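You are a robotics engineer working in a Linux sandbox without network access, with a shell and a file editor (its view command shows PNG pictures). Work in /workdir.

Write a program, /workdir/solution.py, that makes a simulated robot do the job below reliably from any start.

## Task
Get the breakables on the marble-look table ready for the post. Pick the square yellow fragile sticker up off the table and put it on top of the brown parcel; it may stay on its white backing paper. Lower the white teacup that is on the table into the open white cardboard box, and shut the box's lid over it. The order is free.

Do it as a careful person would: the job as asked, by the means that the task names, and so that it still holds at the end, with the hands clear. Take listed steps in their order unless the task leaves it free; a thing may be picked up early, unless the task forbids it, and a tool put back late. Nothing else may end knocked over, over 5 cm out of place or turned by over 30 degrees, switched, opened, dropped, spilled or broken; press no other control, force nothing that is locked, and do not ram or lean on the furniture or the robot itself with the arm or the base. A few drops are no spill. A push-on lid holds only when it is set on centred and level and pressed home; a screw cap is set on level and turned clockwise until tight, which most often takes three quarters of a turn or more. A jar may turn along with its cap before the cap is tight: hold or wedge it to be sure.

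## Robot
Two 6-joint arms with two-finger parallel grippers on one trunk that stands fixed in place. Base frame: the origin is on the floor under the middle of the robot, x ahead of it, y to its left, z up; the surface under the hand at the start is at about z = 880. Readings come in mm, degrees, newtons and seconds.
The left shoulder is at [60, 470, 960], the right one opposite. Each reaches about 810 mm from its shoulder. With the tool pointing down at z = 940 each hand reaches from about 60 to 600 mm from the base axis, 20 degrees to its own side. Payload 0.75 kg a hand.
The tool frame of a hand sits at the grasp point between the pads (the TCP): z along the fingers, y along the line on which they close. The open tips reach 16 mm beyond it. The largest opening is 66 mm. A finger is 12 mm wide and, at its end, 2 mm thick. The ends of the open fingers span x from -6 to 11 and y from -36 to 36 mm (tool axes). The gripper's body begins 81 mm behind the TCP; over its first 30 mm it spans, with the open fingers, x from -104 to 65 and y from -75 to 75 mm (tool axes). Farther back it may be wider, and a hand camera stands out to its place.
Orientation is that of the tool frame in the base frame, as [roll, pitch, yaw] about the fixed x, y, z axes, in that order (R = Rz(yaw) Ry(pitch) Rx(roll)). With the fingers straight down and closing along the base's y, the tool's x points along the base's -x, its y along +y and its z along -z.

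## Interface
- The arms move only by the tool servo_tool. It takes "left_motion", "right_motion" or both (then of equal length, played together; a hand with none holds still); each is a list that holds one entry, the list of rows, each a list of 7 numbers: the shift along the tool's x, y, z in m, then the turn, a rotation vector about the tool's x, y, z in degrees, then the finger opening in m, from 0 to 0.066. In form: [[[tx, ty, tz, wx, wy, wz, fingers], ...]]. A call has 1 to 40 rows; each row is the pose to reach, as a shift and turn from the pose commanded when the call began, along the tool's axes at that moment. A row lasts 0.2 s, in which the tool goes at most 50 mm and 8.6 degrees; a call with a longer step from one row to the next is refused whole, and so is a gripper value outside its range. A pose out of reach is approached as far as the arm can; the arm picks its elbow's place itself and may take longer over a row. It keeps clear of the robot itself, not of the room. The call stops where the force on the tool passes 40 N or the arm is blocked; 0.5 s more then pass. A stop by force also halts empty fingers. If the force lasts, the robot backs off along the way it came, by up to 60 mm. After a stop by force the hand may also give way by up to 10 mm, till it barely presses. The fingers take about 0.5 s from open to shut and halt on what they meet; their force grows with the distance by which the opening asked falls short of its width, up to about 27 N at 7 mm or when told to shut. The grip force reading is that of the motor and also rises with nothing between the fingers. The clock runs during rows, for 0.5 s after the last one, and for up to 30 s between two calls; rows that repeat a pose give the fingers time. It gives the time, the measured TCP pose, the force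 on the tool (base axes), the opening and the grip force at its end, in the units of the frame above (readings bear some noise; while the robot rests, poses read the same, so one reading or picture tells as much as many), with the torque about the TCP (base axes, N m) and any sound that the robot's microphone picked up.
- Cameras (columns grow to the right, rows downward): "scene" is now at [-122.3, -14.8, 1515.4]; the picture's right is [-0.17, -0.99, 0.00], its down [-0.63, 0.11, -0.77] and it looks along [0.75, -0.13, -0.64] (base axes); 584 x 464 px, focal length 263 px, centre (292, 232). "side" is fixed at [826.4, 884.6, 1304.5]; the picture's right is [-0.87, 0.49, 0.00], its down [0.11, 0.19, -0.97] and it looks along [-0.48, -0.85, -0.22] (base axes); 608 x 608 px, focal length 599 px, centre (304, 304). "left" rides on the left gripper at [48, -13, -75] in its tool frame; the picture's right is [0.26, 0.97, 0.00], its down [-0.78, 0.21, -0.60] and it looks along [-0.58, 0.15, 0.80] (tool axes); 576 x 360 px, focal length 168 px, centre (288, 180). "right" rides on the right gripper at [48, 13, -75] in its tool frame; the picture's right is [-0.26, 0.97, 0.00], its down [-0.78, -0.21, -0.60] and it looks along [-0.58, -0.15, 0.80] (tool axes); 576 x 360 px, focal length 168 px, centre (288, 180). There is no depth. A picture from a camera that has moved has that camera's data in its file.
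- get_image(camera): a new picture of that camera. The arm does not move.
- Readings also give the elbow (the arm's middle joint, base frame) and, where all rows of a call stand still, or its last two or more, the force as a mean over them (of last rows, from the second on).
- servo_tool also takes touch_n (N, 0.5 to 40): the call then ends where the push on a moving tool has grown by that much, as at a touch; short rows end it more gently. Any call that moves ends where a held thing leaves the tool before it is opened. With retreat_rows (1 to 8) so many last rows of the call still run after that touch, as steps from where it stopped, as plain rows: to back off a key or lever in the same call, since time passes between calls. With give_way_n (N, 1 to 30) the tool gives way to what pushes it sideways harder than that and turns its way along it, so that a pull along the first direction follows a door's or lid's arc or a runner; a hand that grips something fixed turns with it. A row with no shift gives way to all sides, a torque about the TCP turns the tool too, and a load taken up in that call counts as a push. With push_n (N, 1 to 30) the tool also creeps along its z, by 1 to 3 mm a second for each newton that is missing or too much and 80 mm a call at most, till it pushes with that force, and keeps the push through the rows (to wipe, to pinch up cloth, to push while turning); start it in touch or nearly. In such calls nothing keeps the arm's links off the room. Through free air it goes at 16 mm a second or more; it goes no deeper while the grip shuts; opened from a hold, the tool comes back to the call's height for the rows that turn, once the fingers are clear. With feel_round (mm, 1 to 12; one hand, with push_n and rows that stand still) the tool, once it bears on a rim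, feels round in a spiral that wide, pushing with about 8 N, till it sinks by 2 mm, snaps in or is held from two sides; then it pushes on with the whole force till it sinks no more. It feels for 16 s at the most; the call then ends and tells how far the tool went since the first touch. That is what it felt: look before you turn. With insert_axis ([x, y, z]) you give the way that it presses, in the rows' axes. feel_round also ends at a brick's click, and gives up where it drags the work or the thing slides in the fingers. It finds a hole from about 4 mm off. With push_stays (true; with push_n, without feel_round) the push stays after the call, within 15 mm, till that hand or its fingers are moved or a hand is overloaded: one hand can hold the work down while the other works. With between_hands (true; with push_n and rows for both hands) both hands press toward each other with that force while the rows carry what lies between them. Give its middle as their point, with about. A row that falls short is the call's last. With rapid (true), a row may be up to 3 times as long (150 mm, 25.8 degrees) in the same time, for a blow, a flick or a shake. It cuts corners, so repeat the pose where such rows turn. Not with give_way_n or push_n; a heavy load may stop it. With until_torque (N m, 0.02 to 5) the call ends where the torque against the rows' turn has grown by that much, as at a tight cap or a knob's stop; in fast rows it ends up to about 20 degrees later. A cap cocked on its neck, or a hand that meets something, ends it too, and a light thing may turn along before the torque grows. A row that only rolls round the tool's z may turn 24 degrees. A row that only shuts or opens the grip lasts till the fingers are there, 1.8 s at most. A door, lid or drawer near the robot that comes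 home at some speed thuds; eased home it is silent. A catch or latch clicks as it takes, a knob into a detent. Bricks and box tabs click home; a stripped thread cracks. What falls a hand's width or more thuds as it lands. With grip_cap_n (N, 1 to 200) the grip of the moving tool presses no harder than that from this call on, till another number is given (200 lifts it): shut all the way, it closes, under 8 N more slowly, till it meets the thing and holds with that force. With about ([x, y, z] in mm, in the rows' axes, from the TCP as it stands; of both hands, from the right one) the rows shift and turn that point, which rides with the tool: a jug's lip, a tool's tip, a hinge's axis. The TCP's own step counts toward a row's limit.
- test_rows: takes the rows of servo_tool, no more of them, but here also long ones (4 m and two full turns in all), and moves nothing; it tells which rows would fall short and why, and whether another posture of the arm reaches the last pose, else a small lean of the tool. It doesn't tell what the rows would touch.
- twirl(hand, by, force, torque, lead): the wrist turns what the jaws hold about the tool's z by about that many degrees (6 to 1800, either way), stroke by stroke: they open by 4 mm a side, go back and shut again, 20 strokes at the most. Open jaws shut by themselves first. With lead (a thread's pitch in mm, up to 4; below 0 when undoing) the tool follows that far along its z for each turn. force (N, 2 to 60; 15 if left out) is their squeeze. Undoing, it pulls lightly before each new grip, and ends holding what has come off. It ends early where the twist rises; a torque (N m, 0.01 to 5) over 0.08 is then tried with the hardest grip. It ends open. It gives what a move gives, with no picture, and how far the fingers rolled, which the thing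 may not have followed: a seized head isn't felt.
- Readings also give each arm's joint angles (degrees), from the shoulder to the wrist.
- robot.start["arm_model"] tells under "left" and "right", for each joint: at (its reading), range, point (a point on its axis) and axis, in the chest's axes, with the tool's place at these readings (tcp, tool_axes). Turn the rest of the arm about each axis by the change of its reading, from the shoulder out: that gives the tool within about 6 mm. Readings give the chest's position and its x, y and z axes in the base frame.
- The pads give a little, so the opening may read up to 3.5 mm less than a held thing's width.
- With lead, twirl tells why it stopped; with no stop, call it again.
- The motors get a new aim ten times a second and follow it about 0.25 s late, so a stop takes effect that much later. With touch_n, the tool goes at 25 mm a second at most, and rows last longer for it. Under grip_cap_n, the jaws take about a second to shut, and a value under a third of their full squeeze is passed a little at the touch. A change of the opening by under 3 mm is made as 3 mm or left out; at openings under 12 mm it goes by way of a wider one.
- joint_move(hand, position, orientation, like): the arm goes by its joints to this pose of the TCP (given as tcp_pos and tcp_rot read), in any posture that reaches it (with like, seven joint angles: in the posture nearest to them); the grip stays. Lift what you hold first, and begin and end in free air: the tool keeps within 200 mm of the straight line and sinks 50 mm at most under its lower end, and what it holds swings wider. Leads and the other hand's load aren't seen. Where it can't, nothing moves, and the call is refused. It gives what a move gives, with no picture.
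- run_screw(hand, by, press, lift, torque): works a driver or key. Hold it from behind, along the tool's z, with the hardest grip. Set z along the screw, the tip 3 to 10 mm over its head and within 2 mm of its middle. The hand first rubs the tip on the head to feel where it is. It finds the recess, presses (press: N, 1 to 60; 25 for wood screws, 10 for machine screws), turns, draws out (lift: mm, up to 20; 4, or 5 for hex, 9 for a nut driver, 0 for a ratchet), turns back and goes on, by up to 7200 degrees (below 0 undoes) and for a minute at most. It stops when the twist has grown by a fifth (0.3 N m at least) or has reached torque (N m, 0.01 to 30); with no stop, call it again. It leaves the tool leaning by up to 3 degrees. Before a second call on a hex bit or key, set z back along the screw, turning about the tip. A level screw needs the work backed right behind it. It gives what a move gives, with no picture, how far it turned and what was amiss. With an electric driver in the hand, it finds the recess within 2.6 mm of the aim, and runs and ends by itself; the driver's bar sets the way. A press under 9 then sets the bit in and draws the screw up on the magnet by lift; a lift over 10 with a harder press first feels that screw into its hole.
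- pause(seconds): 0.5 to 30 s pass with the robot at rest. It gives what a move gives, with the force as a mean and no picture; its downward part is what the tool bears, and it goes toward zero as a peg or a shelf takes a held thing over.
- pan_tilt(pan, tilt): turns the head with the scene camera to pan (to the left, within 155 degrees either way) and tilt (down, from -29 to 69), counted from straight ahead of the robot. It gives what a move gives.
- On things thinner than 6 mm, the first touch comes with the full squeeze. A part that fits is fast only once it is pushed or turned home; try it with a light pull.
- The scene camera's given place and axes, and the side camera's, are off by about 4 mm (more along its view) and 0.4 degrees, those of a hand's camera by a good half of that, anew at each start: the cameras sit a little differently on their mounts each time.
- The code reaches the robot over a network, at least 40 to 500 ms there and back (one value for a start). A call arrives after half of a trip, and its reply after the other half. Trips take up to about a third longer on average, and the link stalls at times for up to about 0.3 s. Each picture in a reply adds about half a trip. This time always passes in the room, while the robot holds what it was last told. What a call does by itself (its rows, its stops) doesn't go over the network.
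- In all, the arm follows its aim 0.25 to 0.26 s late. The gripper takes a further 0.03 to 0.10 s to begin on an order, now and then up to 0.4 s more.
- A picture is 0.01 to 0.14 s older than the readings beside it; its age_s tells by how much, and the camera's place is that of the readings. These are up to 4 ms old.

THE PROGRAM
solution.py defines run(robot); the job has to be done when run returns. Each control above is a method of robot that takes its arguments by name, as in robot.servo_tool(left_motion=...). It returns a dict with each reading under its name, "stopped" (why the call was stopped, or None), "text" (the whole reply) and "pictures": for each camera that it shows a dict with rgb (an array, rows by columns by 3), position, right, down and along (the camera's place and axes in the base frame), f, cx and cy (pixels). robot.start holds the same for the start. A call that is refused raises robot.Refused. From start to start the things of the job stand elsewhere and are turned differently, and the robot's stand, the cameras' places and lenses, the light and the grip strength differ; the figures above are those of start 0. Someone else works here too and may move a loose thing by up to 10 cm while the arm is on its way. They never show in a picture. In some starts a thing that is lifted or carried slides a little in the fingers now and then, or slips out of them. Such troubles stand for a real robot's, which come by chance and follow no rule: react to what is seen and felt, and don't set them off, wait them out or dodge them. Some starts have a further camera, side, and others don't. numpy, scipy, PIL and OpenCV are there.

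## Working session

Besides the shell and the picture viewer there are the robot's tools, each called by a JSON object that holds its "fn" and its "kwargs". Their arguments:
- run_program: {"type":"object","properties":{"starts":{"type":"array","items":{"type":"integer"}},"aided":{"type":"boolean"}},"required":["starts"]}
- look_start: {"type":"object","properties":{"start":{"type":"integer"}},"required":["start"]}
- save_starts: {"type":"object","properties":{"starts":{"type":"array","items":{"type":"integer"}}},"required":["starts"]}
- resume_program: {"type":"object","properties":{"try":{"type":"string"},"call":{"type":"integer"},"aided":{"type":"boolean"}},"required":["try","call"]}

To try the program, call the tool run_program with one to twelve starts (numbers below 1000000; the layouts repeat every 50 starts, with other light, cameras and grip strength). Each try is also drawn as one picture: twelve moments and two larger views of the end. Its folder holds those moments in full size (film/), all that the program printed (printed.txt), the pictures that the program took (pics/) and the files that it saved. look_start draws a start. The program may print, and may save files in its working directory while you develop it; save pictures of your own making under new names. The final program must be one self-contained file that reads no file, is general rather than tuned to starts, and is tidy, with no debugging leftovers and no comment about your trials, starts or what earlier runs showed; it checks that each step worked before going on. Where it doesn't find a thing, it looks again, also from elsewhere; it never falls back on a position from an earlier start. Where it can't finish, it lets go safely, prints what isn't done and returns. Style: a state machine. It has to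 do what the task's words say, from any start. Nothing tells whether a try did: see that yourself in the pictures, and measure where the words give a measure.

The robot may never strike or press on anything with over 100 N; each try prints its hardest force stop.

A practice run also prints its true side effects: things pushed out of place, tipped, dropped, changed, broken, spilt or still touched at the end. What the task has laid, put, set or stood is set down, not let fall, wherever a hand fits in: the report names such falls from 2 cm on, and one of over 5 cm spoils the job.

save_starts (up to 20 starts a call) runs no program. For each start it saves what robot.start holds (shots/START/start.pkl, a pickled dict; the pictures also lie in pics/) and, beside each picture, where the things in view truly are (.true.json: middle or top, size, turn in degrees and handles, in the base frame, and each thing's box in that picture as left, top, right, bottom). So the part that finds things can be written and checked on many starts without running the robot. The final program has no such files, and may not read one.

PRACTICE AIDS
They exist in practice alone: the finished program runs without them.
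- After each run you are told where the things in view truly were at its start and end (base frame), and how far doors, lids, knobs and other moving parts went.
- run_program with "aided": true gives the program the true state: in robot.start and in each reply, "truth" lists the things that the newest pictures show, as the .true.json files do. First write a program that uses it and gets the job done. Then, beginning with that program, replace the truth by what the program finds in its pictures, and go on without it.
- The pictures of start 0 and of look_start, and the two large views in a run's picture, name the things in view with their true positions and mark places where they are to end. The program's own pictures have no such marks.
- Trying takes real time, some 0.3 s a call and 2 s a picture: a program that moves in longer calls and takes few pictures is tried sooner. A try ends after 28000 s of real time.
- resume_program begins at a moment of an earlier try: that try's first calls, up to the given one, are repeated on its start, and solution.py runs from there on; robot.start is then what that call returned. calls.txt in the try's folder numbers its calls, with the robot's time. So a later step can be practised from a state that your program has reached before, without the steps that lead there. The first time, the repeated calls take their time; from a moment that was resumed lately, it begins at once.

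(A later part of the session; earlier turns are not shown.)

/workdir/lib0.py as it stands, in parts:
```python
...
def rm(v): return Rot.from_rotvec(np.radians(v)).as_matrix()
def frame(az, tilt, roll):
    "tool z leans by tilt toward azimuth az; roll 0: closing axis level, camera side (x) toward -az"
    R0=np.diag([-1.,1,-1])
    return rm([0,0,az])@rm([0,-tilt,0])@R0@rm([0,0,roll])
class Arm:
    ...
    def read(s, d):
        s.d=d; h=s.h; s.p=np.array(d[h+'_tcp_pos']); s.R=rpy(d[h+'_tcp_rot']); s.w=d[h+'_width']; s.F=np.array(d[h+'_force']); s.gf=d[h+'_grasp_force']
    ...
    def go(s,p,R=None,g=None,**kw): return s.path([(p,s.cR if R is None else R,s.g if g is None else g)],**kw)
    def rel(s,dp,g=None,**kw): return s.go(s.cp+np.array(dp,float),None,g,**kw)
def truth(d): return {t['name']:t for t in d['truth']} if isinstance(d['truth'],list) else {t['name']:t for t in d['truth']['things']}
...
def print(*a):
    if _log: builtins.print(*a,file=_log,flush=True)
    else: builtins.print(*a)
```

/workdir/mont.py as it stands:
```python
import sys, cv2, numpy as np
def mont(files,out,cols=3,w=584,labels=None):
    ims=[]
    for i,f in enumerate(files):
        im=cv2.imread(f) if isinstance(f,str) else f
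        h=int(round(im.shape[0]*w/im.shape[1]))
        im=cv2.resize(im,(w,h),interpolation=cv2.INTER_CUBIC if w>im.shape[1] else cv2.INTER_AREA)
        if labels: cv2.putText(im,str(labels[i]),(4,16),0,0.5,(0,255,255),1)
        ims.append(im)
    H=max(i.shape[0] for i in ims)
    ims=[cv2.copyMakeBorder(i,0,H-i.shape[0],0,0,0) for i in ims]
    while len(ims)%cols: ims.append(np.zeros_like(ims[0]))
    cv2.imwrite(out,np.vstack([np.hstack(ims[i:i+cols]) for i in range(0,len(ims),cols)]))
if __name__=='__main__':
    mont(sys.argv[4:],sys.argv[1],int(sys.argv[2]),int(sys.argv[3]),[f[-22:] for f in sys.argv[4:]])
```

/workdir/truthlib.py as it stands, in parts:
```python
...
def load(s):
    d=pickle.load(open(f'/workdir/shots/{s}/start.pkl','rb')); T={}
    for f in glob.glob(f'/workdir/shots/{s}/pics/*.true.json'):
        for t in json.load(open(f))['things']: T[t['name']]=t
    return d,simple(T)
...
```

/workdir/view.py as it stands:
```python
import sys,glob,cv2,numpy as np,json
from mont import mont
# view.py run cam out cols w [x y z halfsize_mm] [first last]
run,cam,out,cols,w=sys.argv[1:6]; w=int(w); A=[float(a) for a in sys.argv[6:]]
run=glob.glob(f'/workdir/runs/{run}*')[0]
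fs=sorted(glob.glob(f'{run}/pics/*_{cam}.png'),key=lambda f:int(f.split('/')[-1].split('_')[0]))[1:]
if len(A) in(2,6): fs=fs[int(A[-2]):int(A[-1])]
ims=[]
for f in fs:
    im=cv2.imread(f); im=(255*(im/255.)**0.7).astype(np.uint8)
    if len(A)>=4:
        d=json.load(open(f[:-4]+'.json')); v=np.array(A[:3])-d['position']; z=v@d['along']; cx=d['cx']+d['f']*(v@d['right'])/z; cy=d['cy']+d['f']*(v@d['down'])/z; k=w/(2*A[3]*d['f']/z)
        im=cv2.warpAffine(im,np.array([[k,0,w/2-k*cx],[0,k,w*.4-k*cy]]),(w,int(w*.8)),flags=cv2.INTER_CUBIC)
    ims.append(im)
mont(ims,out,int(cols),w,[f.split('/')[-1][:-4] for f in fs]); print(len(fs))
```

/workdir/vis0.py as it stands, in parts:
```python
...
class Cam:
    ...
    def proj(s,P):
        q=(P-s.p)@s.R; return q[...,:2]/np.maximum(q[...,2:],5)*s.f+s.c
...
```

```bash
cd /workdir; cat runs/009_start20/log.txt | cut -c1-200
```

```text
  TRUTH [[600.0, 118.0, 884.0], [502.0, 112.0, 891.0], [506.0, 14.0, 886.0], [604.0, 21.0, 897.0]] 1.0
[left ] t=27.2 p=[482.  124.  894.6] err=[ 1.1 -4.3  0.1] rerr=[-0.1  0.1 -0.2] F=[ 14.6 -13.1  -0.1] w=29.2 gf=0.0 stop=None q=[  38.   22.  103.   19.   14. -116.] []
  TRUTH [[577.0, 140.0, 884.0], [479.0, 133.0, 891.0], [483.0, 35.0, 886.0], [581.0, 42.0, 897.0]] 1.0
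[left ] t=28.6 p=[478.8 129.5 937.7] err=[ -2.1   1.2 -16.8] rerr=[ 0.9  1.5 -0.1] F=[-1.7  0.5 -9.1] w=30.0 gf=0.0 stop=None q=[  37.   17.  100.   12.   24. -109.] []
  TRUTH [[564.0, 152.0, 896.0], [474.0, 138.0, 936.0], [471.0, 46.0, 899.0], [568.0, 54.0, 881.0]] 0.95
```

```bash
cd /workdir
cat > e4.py <<'E'
def run(robot):
    L=Arm(robot,'left'); L.g=0; L.cp=L.p+[2,-2,24]; L.cR=rm([-1.8,-1.7,0])@L.R
    def snap(): 
        d=robot.get_image(camera='side'); T=truth(d); s=T['fragile sticker']; print('  TRUTH',s['own_corners'],s['lies_open'])
    az=-42.5; u=np.array([np.cos(np.radians(az)),np.sin(np.radians(az)),0])
    L.go(L.cp+[0,0,-20],None,25); snap()
    L.go([485,125,945],frame(az,45,90),25); snap()
    L.go([470,140,925],frame(az,20,90),25); snap()
    L.go([470,140,900],frame(az,-8,90),25); snap()
    L.rel([0,0,-30],step=5); snap()
    for w in(35,45,55,66):
        L.rel(-u*5,w,hold=2); snap()
    robot.get_image(camera='left')
    L.rel([0,0,70]); snap()
    robot.get_image(camera='left')
E
cat lib0.py vis0.py e4.py > solution.py
```

```text
(no output)
```

{"fn": "resume_program", "kwargs": {"try": "006_start20", "call": 33, "aided": true}}

```text
start 20: the program ran to its end; ended at 50 s after 22 calls; force stops 0; side effects: none; picture: runs/010_start20/film.png
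truly, at the start (base frame, mm): fragile sticker middle [550.0, 70.0, 883.0], its own corners [[598.0, 121.0, 884.0], [500.0, 116.0, 895.0], [502.0, 19.0, 884.0], [601.0, 23.0, 893.0]], 100% lying open; small parcel middle [404.0, -76.0, 927.0], turned 108.0 degrees; teacup middle [364.0, -289.0, 911.0], turned 34.0 degrees; white mailer box top [558.0, -368.0, 882.0], turned -145.0 degrees; white mailer box lid middle [605.0, -436.0, 1033.0], turned to 105.0 degrees (shut 0.0, open 115.0); mailer box middle [558.0, -368.0, 917.0], turned -145.0 degrees
truly, at the end (base frame, mm): fragile sticker middle [519.0, 104.0, 883.0], its own corners [[560.0, 161.0, 885.0], [466.0, 141.0, 900.0], [478.0, 47.0, 884.0], [575.0, 64.0, 893.0]], 100% lying open; small parcel middle [404.0, -76.0, 927.0], turned 108.0 degrees; teacup middle [364.0, -289.0, 911.0], turned 34.0 degrees; white mailer box top [558.0, -368.0, 882.0], turned -145.0 degrees; white mailer box lid middle [605.0, -436.0, 1033.0], turned to 105.0 degrees (shut 0.0, open 115.0); white backing paper middle [519.0, 104.0, 883.0], its own corners [[562.0, 163.0, 885.0], [465.0, 142.0, 902.0], [476.0, 44.0, 885.0], [577.0, 62.0, 894.0]], 100% lying open; roll of warning tape middle [755.0, 375.0, 904.0], turned -90.0 degrees; mailer box middle [558.0, -368.0, 917.0], turned -145.0 degrees
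truly, parts that move: white mailer box lid turns from 0 (shut) to 115 (open) degrees: 105 at the start, 105 to 105 on the way, 105 at the end
```

```bash
cd /workdir; cat runs/010_start20/log.txt | cut -c1-200; python3 view.py 010 side tmp/a.png 4 400 510 100 920 110
```

```text
[left ] t=33.4 p=[499.  110.8 948. ] err=[ 0.6  0.7 -3.4] rerr=[ 0.9  0.  -0. ] F=[ 6.3 -5.6  3. ] w=25.5 gf=0.1 stop=None q=[  38.   21.   94.   10.   25. -108.] []
  TRUTH [[586.0, 131.0, 909.0], [496.0, 117.0, 947.0], [493.0, 25.0, 911.0], [590.0, 34.0, 889.0]] 0.94
[left ] t=34.6 p=[486.6 126.1 928.7] err=[  1.6   1.1 -16.3] rerr=[ 1.8  1.5 -0.2] F=[15.  -8.9 -3.3] w=25.5 gf=0.0 stop=None q=[  38.   19.  101.   10.   18. -104.] []
  TRUTH [[573.0, 150.0, 892.0], [482.0, 133.0, 927.0], [487.0, 39.0, 899.0], [584.0, 53.0, 882.0]] 0.99
[left ] t=36.4 p=[469.9 142.7 923.7] err=[-0.1  2.7 -1.3] rerr=[ 0.4 -0.3  0. ] F=[-14.   11.8  -2.6] w=25.5 gf=0.1 stop=None q=[ 38.  23.  86.   1.  51. -95.] []
  TRUTH [[549.0, 166.0, 886.0], [462.0, 146.0, 922.0], [461.0, 56.0, 889.0], [559.0, 68.0, 885.0]] 1.0
[left ] t=38.6 p=[470.8 143.2 898.8] err=[ 0.8  3.2 -1.2] rerr=[ 0.4 -0.2  0.2] F=[-19.6  17.   -3.6] w=25.5 gf=0.1 stop=None q=[ 39.  45.  51.  -1.  92. -93.] []
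  TRUTH [[559.0, 161.0, 885.0], [463.0, 145.0, 891.0], [474.0, 49.0, 890.0], [571.0, 65.0, 905.0]] 1.0
[left ] t=40.8 p=[474.  140.4 896.9] err=[ 4.   0.4 26.9] rerr=[-0.8 -1.9  0.5] F=[ 5.2 -4.5 30. ] w=22.6 gf=0.1 stop=None q=[ 39.  44.  53.  -1.  89. -93.] []
  TRUTH [[561.0, 161.0, 887.0], [465.0, 142.0, 889.0], [478.0, 47.0, 891.0], [573.0, 65.0, 910.0]] 1.0
[left ] t=42.4 p=[472.9 141.1 896.9] err=[ 6.6 -2.3 26.9] rerr=[-1.1 -2.2  0.4] F=[11.9 -9.8 29.7] w=32.9 gf=0.1 stop=None q=[ 39.  44.  54.  -1.  88. -93.] []
  TRUTH [[564.0, 158.0, 887.0], [468.0, 140.0, 889.0], [481.0, 44.0, 891.0], [577.0, 63.0, 910.0]] 1.0
[left ] t=44.0 p=[470.2 143.6 896.9] err=[ 7.6 -3.2 26.9] rerr=[-1.6 -2.8  0.2] F=[-7.1  6.3 21.1] w=44.4 gf=0.1 stop=None q=[ 39.  42.  57.  -1.  86. -93.] []
  TRUTH [[566.0, 156.0, 887.0], [470.0, 138.0, 889.0], [483.0, 43.0, 891.0], [579.0, 61.0, 909.0]] 1.0
[left ] t=45.6 p=[467.6 145.6 897.1] err=[ 8.7 -4.5 27.1] rerr=[-1.7 -2.9  0.3] F=[ 15.9 -12.6  27.9] w=55.1 gf=0.1 stop=None q=[ 39.  41.  59.  -1.  85. -93.] []
  TRUTH [[567.0, 155.0, 888.0], [472.0, 137.0, 889.0], [485.0, 41.0, 890.0], [581.0, 59.0, 907.0]] 1.0
[left ] t=47.2 p=[464.1 148.2 896.9] err=[ 8.8 -5.3 26.9] rerr=[-2.  -3.2  0.3] F=[ 16.2 -12.2  26.2] w=65.9 gf=0.0 stop=None q=[ 39.  40.  61.  -1.  83. -93.] []
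  TRUTH [[568.0, 154.0, 888.0], [473.0, 136.0, 889.0], [485.0, 40.0, 892.0], [580.0, 60.0, 914.0]] 1.0
[left ] t=49.1 p=[454.5 156.  925. ] err=[ -0.8   2.5 -15. ] rerr=[1.4 1.  0.3] F=[-7.3  7.  -6.9] w=65.9 gf=0.1 stop=None q=[ 39.  40.  55.  -1.  94. -93.] []
  TRUTH [[560.0, 161.0, 885.0], [466.0, 141.0, 900.0], [478.0, 47.0, 884.0], [575.0, 64.0, 893.0]] 1.0
9
```

View /workdir/tmp/a.png

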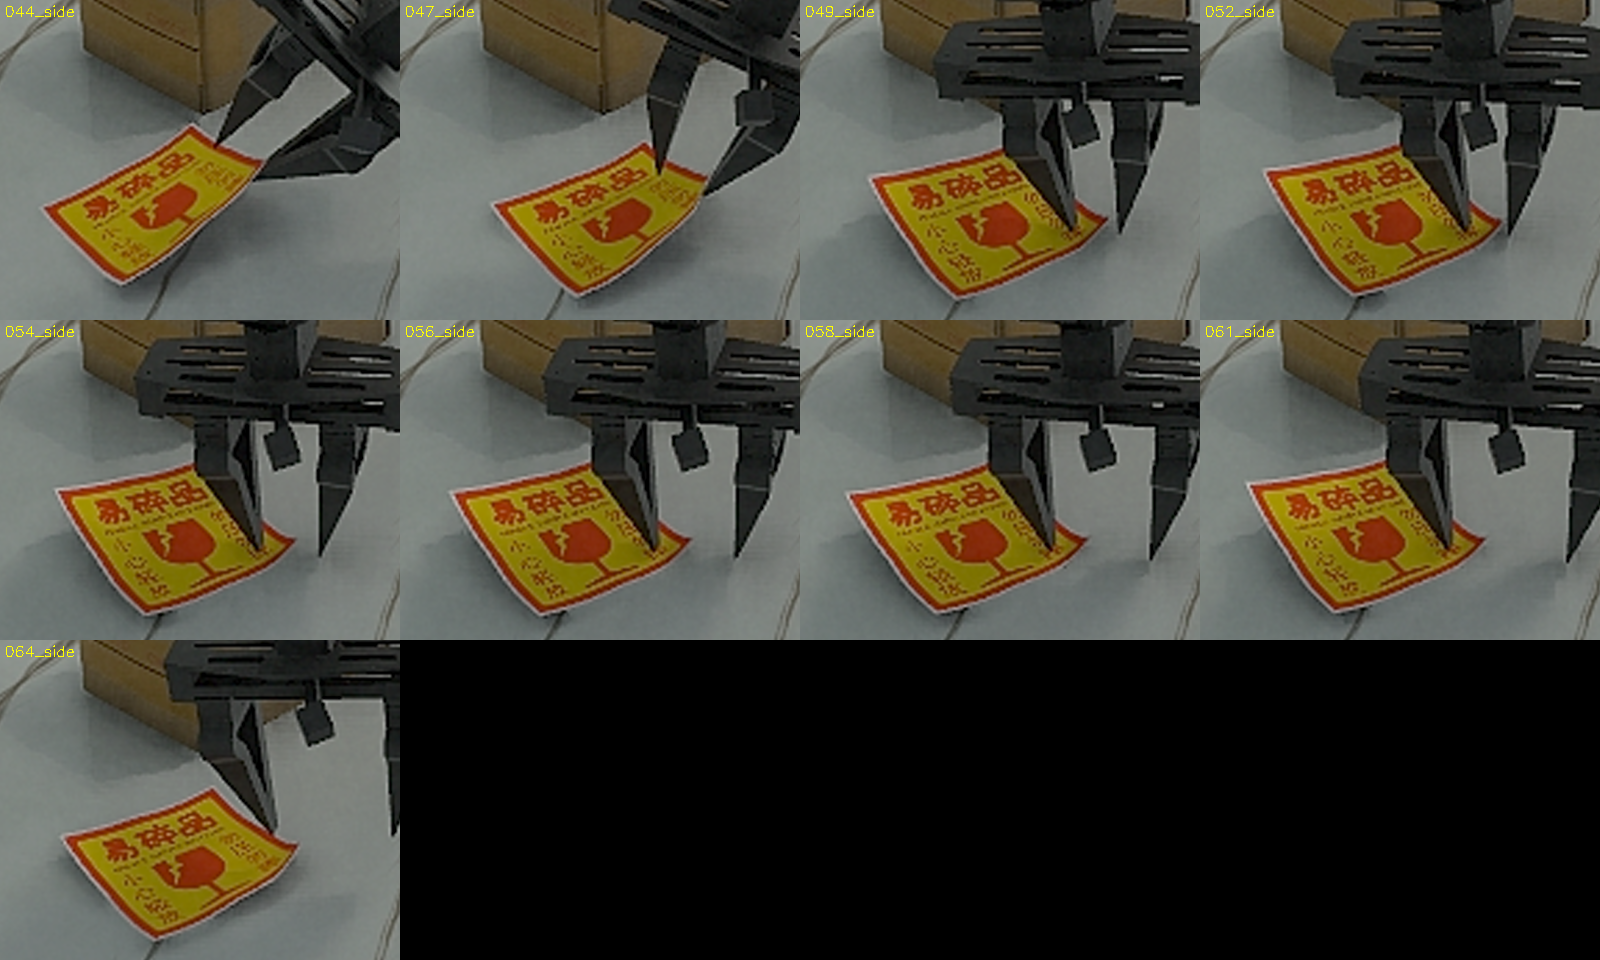

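```bash
cd /workdir
cat > t2.py <<'E'
exec(open('lib0.py').read().split('import builtins')[0]); exec(open('vis0.py').read())
import json, truthlib
from mont import mont
def pic(f):
    d=json.load(open(f[:-4]+'.json')); d['rgb']=cv2.imread(f)[...,::-1]; return d
def boxes(w):
    h=w/2; B=[(-25,30,-75,75,-112,-81),(30,65,-25,25,-92,-62),(-110,-30,-23,23,-140,-88),(-38,28,-30,30,-225,-112)]
    S=[[(x0,x1,y0,y1,z0),(x0,x1,y0,y1,z1)] for x0,x1,y0,y1,z0,z1 in B]
    for s in(1,-1): S.append([(a,b,s*(h+c),s*(h+d),z) for a,b,c,d,z in [(-4,9,0,2.5,16),(-9,16,0,12,-10),(-18,32,2,24,-45),(-18,25,4,26,-81)]])
    return S
ims=[]
for n,p,az,w,e in(('005',[428.7,230.9,1018.6],-18.76,0,(0,0)),('008',[429.7,230.2,1019.1],-108.76,66,(0,0))):
    cam=Cam(pic(f'runs/004_start30/pics/{n}_side.png')); R=frame(az,0,0); k=3
    R=rm([0.6,-1.2,1.9])@R; p=np.array(p)+[-3,0,2]
    im=cv2.resize((255*(cam.rgb[...,::-1]/255.)**0.5).astype(np.uint8),None,fx=k,fy=k,interpolation=cv2.INTER_CUBIC)
    for S in boxes(w):
        rings=[((cam.proj(np.array([(a,c,z),(b,c,z),(b,d,z),(a,d,z)])@R.T+p)+.5)*k).astype(int) for a,b,c,d,z in S]
        for r in rings: cv2.polylines(im,[r],True,(0,255,0),1)
        for i in range(4): cv2.polylines(im,[np.array([r[i] for r in rings])],False,(0,255,0),1)
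    ims.append(im[450:1350,450:1250])
mont(ims,'tmp/a.png',2,800)
ims=[]
for s in(0,5,11,38):
    d,T=truthlib.load(s); cam=Cam(d['pictures']['scene'])
    Y,X=np.meshgrid(np.arange(1000,-800,-2.),np.arange(1000,100,-2.)); uv=cam.proj(np.stack([X,Y,0*X+880],-1)).astype(np.float32)
    im=cv2.remap(np.ascontiguousarray(cam.rgb[...,::-1]),uv[...,0],uv[...,1],cv2.INTER_LINEAR)
    for x in range(200,1000,100): cv2.line(im,(0,(1000-x)//2),(900,(1000-x)//2),(0,255,0) if x==800 else (90,90,90))
    for y in range(-700,1000,100): cv2.line(im,((1000-y)//2,0),((1000-y)//2,450),(0,255,0) if y==0 else (90,90,90))
    ims.append(im)
mont(ims,'tmp/b.png',2,900)
E
python3 t2.py
```

```text
(no output)
```

View /workdir/tmp/a.png

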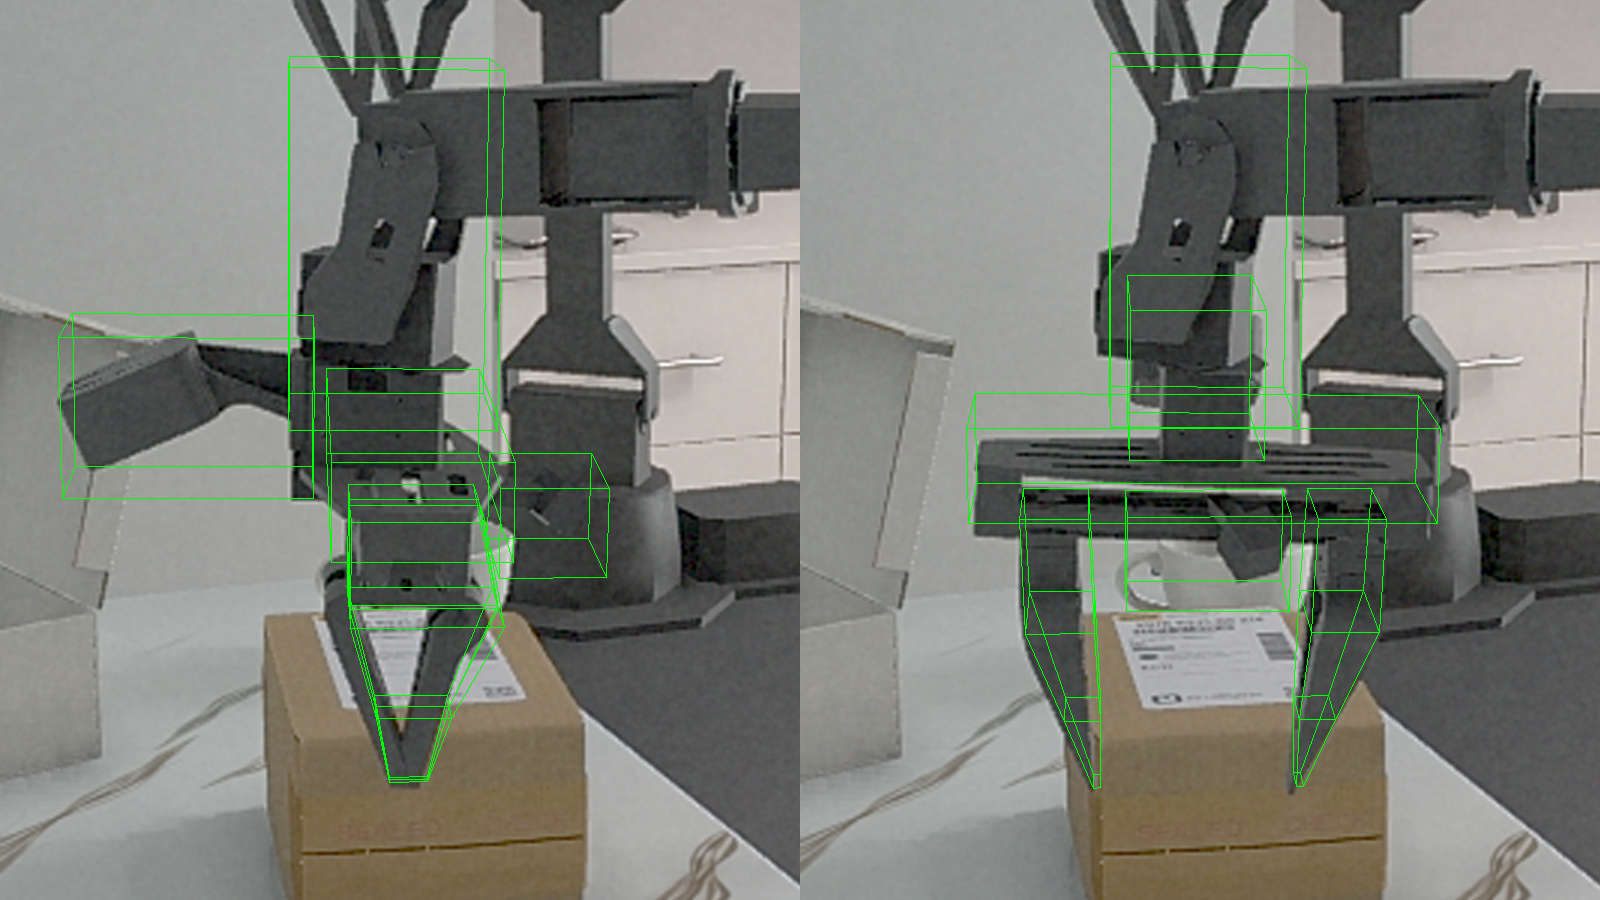

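View /workdir/tmp/b.png

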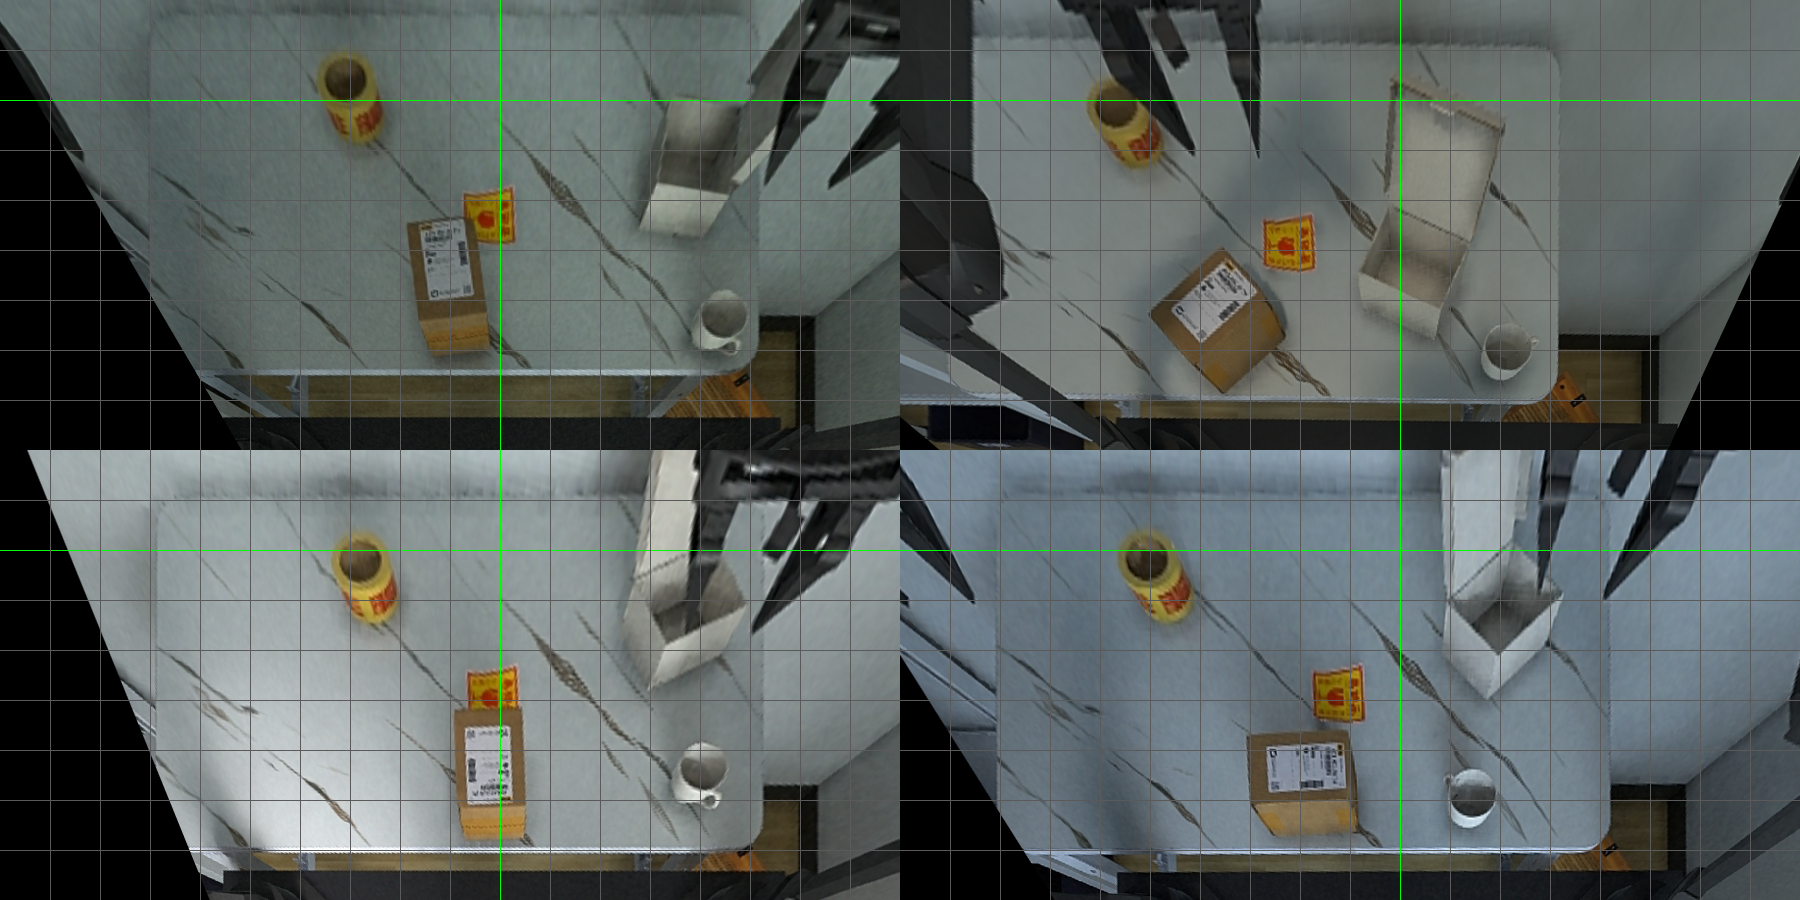

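```bash
cd /workdir
cat > kin0.py <<'E'
SH={'left':np.array([60,470,960.]),'right':np.array([60,-470,960.])}
UP,FO,HA=305.9,300.,199.7
def fk(h,q):
    q=np.radians(q); a=np.array([np.cos(q[0]),np.sin(q[0]),0]); z=np.array([0,0,1.])
    F=Rot.from_euler('ZY',[q[0],q[1]+q[2]]).as_matrix(); R=F@Rot.from_euler('ZYZ',q[3:]).as_matrix()
    return SH[h]+UP*(a*np.sin(q[1])+z*np.cos(q[1]))+FO*F[:,2]+HA*R[:,2],R
def ik(h,p,R):
    v=p-HA*R[:,2]-SH[h]; d=np.linalg.norm(v); psi=np.arctan2(v[1],v[0])
    el=np.arccos(np.clip((d*d-UP*UP-FO*FO)/(2*UP*FO),-1,1)); sh=np.arctan2(np.hypot(v[0],v[1]),v[2])-np.arctan2(FO*np.sin(el),UP+FO*np.cos(el))
    F=Rot.from_euler('ZY',[psi,sh+el]).as_matrix()
    return np.degrees([psi,sh,el,*Rot.from_matrix(F.T@R).as_euler('ZYZ')])
E
cat > e5.py <<'E'
def run(robot):
    rng=np.random.default_rng(1); out=[]
    for h,s in(('left',-1),('right',1)):
        A=Arm(robot,h)
        for r,z,tilt in((300,1150,0),(480,1150,10),(620,1150,45)):
            p=SH[h]+r*np.array([np.cos(s*.3),np.sin(s*.3),0]); p[2]=z
            R=frame(s*17,tilt,30); q0=ik(h,p,R); q=q0.copy(); A.go(p,R)
            out.append((h,r,ik(h,A.cp,A.cR),ik(h,A.p,A.R)))
            for i in range(14):
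                sc=[4,4,2,1,1,.5,.5][i%7]; q=(q0 if i%7==0 else q)+rng.choice([-1,1],6)*sc*rng.uniform(.6,1,6)
                A.go(*fk(h,q),step=(8 if i<7 else 20),hold=i%2); out.append((h,r,ik(h,A.cp,A.cR),ik(h,A.p,A.R)))
        A.go(np.array(robot.start[h+'_tcp_pos']),frame(0,0,0))
    pickle.dump(out,open('fr.pkl','wb'))
E
cat lib0.py kin0.py e5.py > solution.py
```

```text
(no output)
```

{"fn": "run_program", "kwargs": {"starts": [20,30]}}

```text
start 20: the program ran to its end; ended at 126 s after 92 calls; force stops 0; side effects: none; picture: runs/011_start20/film.png
truly, at the start (base frame, mm): fragile sticker middle [550.0, 70.0, 883.0], its own corners [[598.0, 121.0, 884.0], [500.0, 116.0, 895.0], [502.0, 19.0, 884.0], [601.0, 23.0, 893.0]], 100% lying open; small parcel middle [404.0, -76.0, 927.0], turned 108.0 degrees; teacup middle [364.0, -289.0, 911.0], turned 34.0 degrees; white mailer box top [558.0, -368.0, 882.0], turned -145.0 degrees; white mailer box lid middle [605.0, -436.0, 1033.0], turned to 105.0 degrees (shut 0.0, open 115.0); mailer box middle [558.0, -368.0, 917.0], turned -145.0 degrees
truly, at the end (base frame, mm): fragile sticker middle [550.0, 70.0, 883.0], its own corners [[598.0, 121.0, 884.0], [500.0, 116.0, 895.0], [502.0, 19.0, 884.0], [601.0, 23.0, 893.0]], 100% lying open; small parcel middle [404.0, -76.0, 927.0], turned 108.0 degrees; teacup middle [364.0, -289.0, 911.0], turned 34.0 degrees; white mailer box top [558.0, -368.0, 882.0], turned -145.0 degrees; white mailer box lid middle [605.0, -436.0, 1033.0], turned to 105.0 degrees (shut 0.0, open 115.0); mailer box middle [558.0, -368.0, 917.0], turned -145.0 degrees
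truly, parts that move: white mailer box lid turns from 0 (shut) to 115 (open) degrees: 105 at the start, 105 to 105 on the way, 105 at the end

start 30: the program ran to its end; ended at 136 s after 92 calls; force stops 0; side effects: none; picture: runs/011_start30/film.png
truly, at the start (base frame, mm): fragile sticker middle [500.0, 120.0, 883.0], its own corners [[548.0, 171.0, 884.0], [450.0, 166.0, 895.0], [452.0, 69.0, 884.0], [551.0, 73.0, 893.0]], 100% lying open; small parcel middle [351.0, 27.0, 927.0], turned 169.0 degrees; teacup middle [247.0, -270.0, 911.0], turned -10.0 degrees; white mailer box lid middle [455.0, -238.0, 1033.0], turned to 105.0 degrees (shut 0.0, open 115.0); mailer box middle [535.0, -214.0, 917.0], turned 106.0 degrees
truly, at the end (base frame, mm): fragile sticker middle [500.0, 120.0, 883.0], its own corners [[548.0, 171.0, 884.0], [450.0, 166.0, 895.0], [452.0, 69.0, 884.0], [551.0, 73.0, 893.0]], 100% lying open; small parcel middle [351.0, 27.0, 927.0], turned 169.0 degrees; teacup middle [247.0, -270.0, 911.0], turned -10.0 degrees; white mailer box lid middle [455.0, -238.0, 1033.0], turned to 105.0 degrees (shut 0.0, open 115.0); mailer box middle [535.0, -214.0, 917.0], turned 106.0 degrees
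truly, parts that move: white mailer box lid turns from 0 (shut) to 115 (open) degrees: 105 at the start, 105 to 105 on the way, 105 at the end
```

```bash
cd /workdir; cat > t3.py <<'E'
import pickle,numpy as np
np.set_printoptions(precision=2,suppress=True,linewidth=170)
for s in(20,30):
    o=pickle.load(open(f'runs/011_start{s}/fr.pkl','rb'))
    for k in range(6):
        g=o[k*15:k*15+15]; c=np.array([x[2] for x in g]); m=np.array([x[3] for x in g]); lag=(c-m)[1:]; d=np.diff(m,axis=0)
        P=[np.median(lag[d[:,j]>.25,j]) for j in range(6)]; N=[np.median(lag[d[:,j]<-.25,j]) for j in range(6)]
        print(s,g[0][0],g[0][1],'half',(np.array(P)-N)/2,'mid',(np.array(P)+N)/2)
    if s==20:
        for i in range(14): print(np.diff(c,axis=0)[i],lag[i])
E
python3 t3.py
```

```text
20 left 300 half [0.18 0.78 0.36 0.08 0.17 0.24] mid [ 0.21 -0.41  0.05 -0.18  0.08  0.23]
20 left 480 half [ 0.2   1.07 -0.03  0.2   0.14  0.11] mid [ 0.1  -1.33  0.79 -0.23 -0.65  0.06]
20 left 620 half [0.11 1.01 0.16 0.07 0.22 0.12] mid [ 0.07 -1.51  0.4  -0.31 -0.41  0.02]
20 right 300 half [0.23 0.93 0.31 0.26 0.42 0.11] mid [ 0.14 -0.58  0.03 -0.19 -0.09  0.18]
20 right 480 half [0.1  1.   0.23 0.23 0.13 0.15] mid [ 0.12 -1.38  0.71 -0.31 -0.42  0.08]
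20 right 620 half [0.17 1.24 0.23 0.21 0.23 0.12] mid [ 0.08 -1.33  0.38 -0.29 -0.31 -0.03]
[-3.11 -3.33  3.7   2.75 -3.2   2.56] [ 0.04 -2.68  0.72 -0.33 -0.55  0.37]
[-3.16  2.87 -3.33  2.99 -2.59  3.24] [-0.21 -0.28  0.21  0.12 -0.6  -0.15]
[ 1.49  1.4   1.29  1.55 -1.85  1.39] [ 0.24 -0.09  0.71 -0.07 -0.58  0.01]
[ 0.85  0.93  0.97  0.66  0.93 -0.91] [ 0.16  0.    0.51  0.07 -0.08 -0.53]
[ 0.74 -0.72  0.89 -0.65 -0.79  0.74] [ 0.28 -0.76  0.47 -0.27 -0.34  0.  ]
[-0.39  0.48 -0.47  0.49 -0.39  0.45] [-0.11 -0.26  0.16  0.01 -0.57 -0.12]
[ 0.49 -0.46 -0.36 -0.35 -0.45  0.44] [ 0.27 -0.73 -0.18 -0.4  -0.53  0.08]
[  6.17   1.66  -5.65 -11.43  12.27  -5.37] [ 0.4   0.15 -0.47 -0.73  0.11  0.08]
[ 2.46 -2.47  3.79  2.93  2.91 -3.67] [ 0.19 -2.58  0.73 -0.16 -0.64 -0.06]
[ 1.44 -1.51 -1.33  1.26  1.9  -1.89] [ 0.09 -2.81  0.28  0.17 -0.46 -0.24]
[ 0.76 -0.88  0.9   0.63  0.66  0.9 ] [ 0.32 -2.47  0.44 -0.1  -0.01  0.13]
[ 0.92  0.73 -0.74 -0.64  0.78  0.64] [ 0.35 -1.45 -0.31 -0.74  0.08  0.28]
[ 0.31  0.42  0.45  0.33 -0.42  0.46] [ 0.17 -1.13  0.17 -0.23 -0.24  0.1 ]
[ 0.44 -0.47 -0.35  0.43 -0.49  0.31] [ 0.3  -1.57  0.09 -0.17 -0.66  0.37]
30 left 300 half [0.21 0.79 0.46 0.12 0.25 0.23] mid [ 0.17 -0.36 -0.16 -0.19  0.02  0.1 ]
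30 left 480 half [0.14 0.97 0.21 0.1  0.18 0.2 ] mid [ 0.13 -1.04  0.22 -0.28 -0.26 -0.09]
30 left 620 half [0.11 1.15 0.15 0.08 0.22 0.15] mid [ 0.08 -1.1   0.13 -0.2  -0.32 -0.08]
30 right 300 half [0.08 0.73 0.45 0.17 0.26 0.22] mid [ 0.4  -0.31 -0.02 -0.44 -0.03  0.33]
30 right 480 half [0.13 1.05 0.44 0.17 0.22 0.16] mid [ 0.31 -0.86  0.22 -0.65 -0.08  0.12]
30 right 620 half [0.07 1.03 0.34 0.   0.2  0.2 ] mid [ 0.25 -0.96  0.06 -0.46 -0.49  0.07]
```

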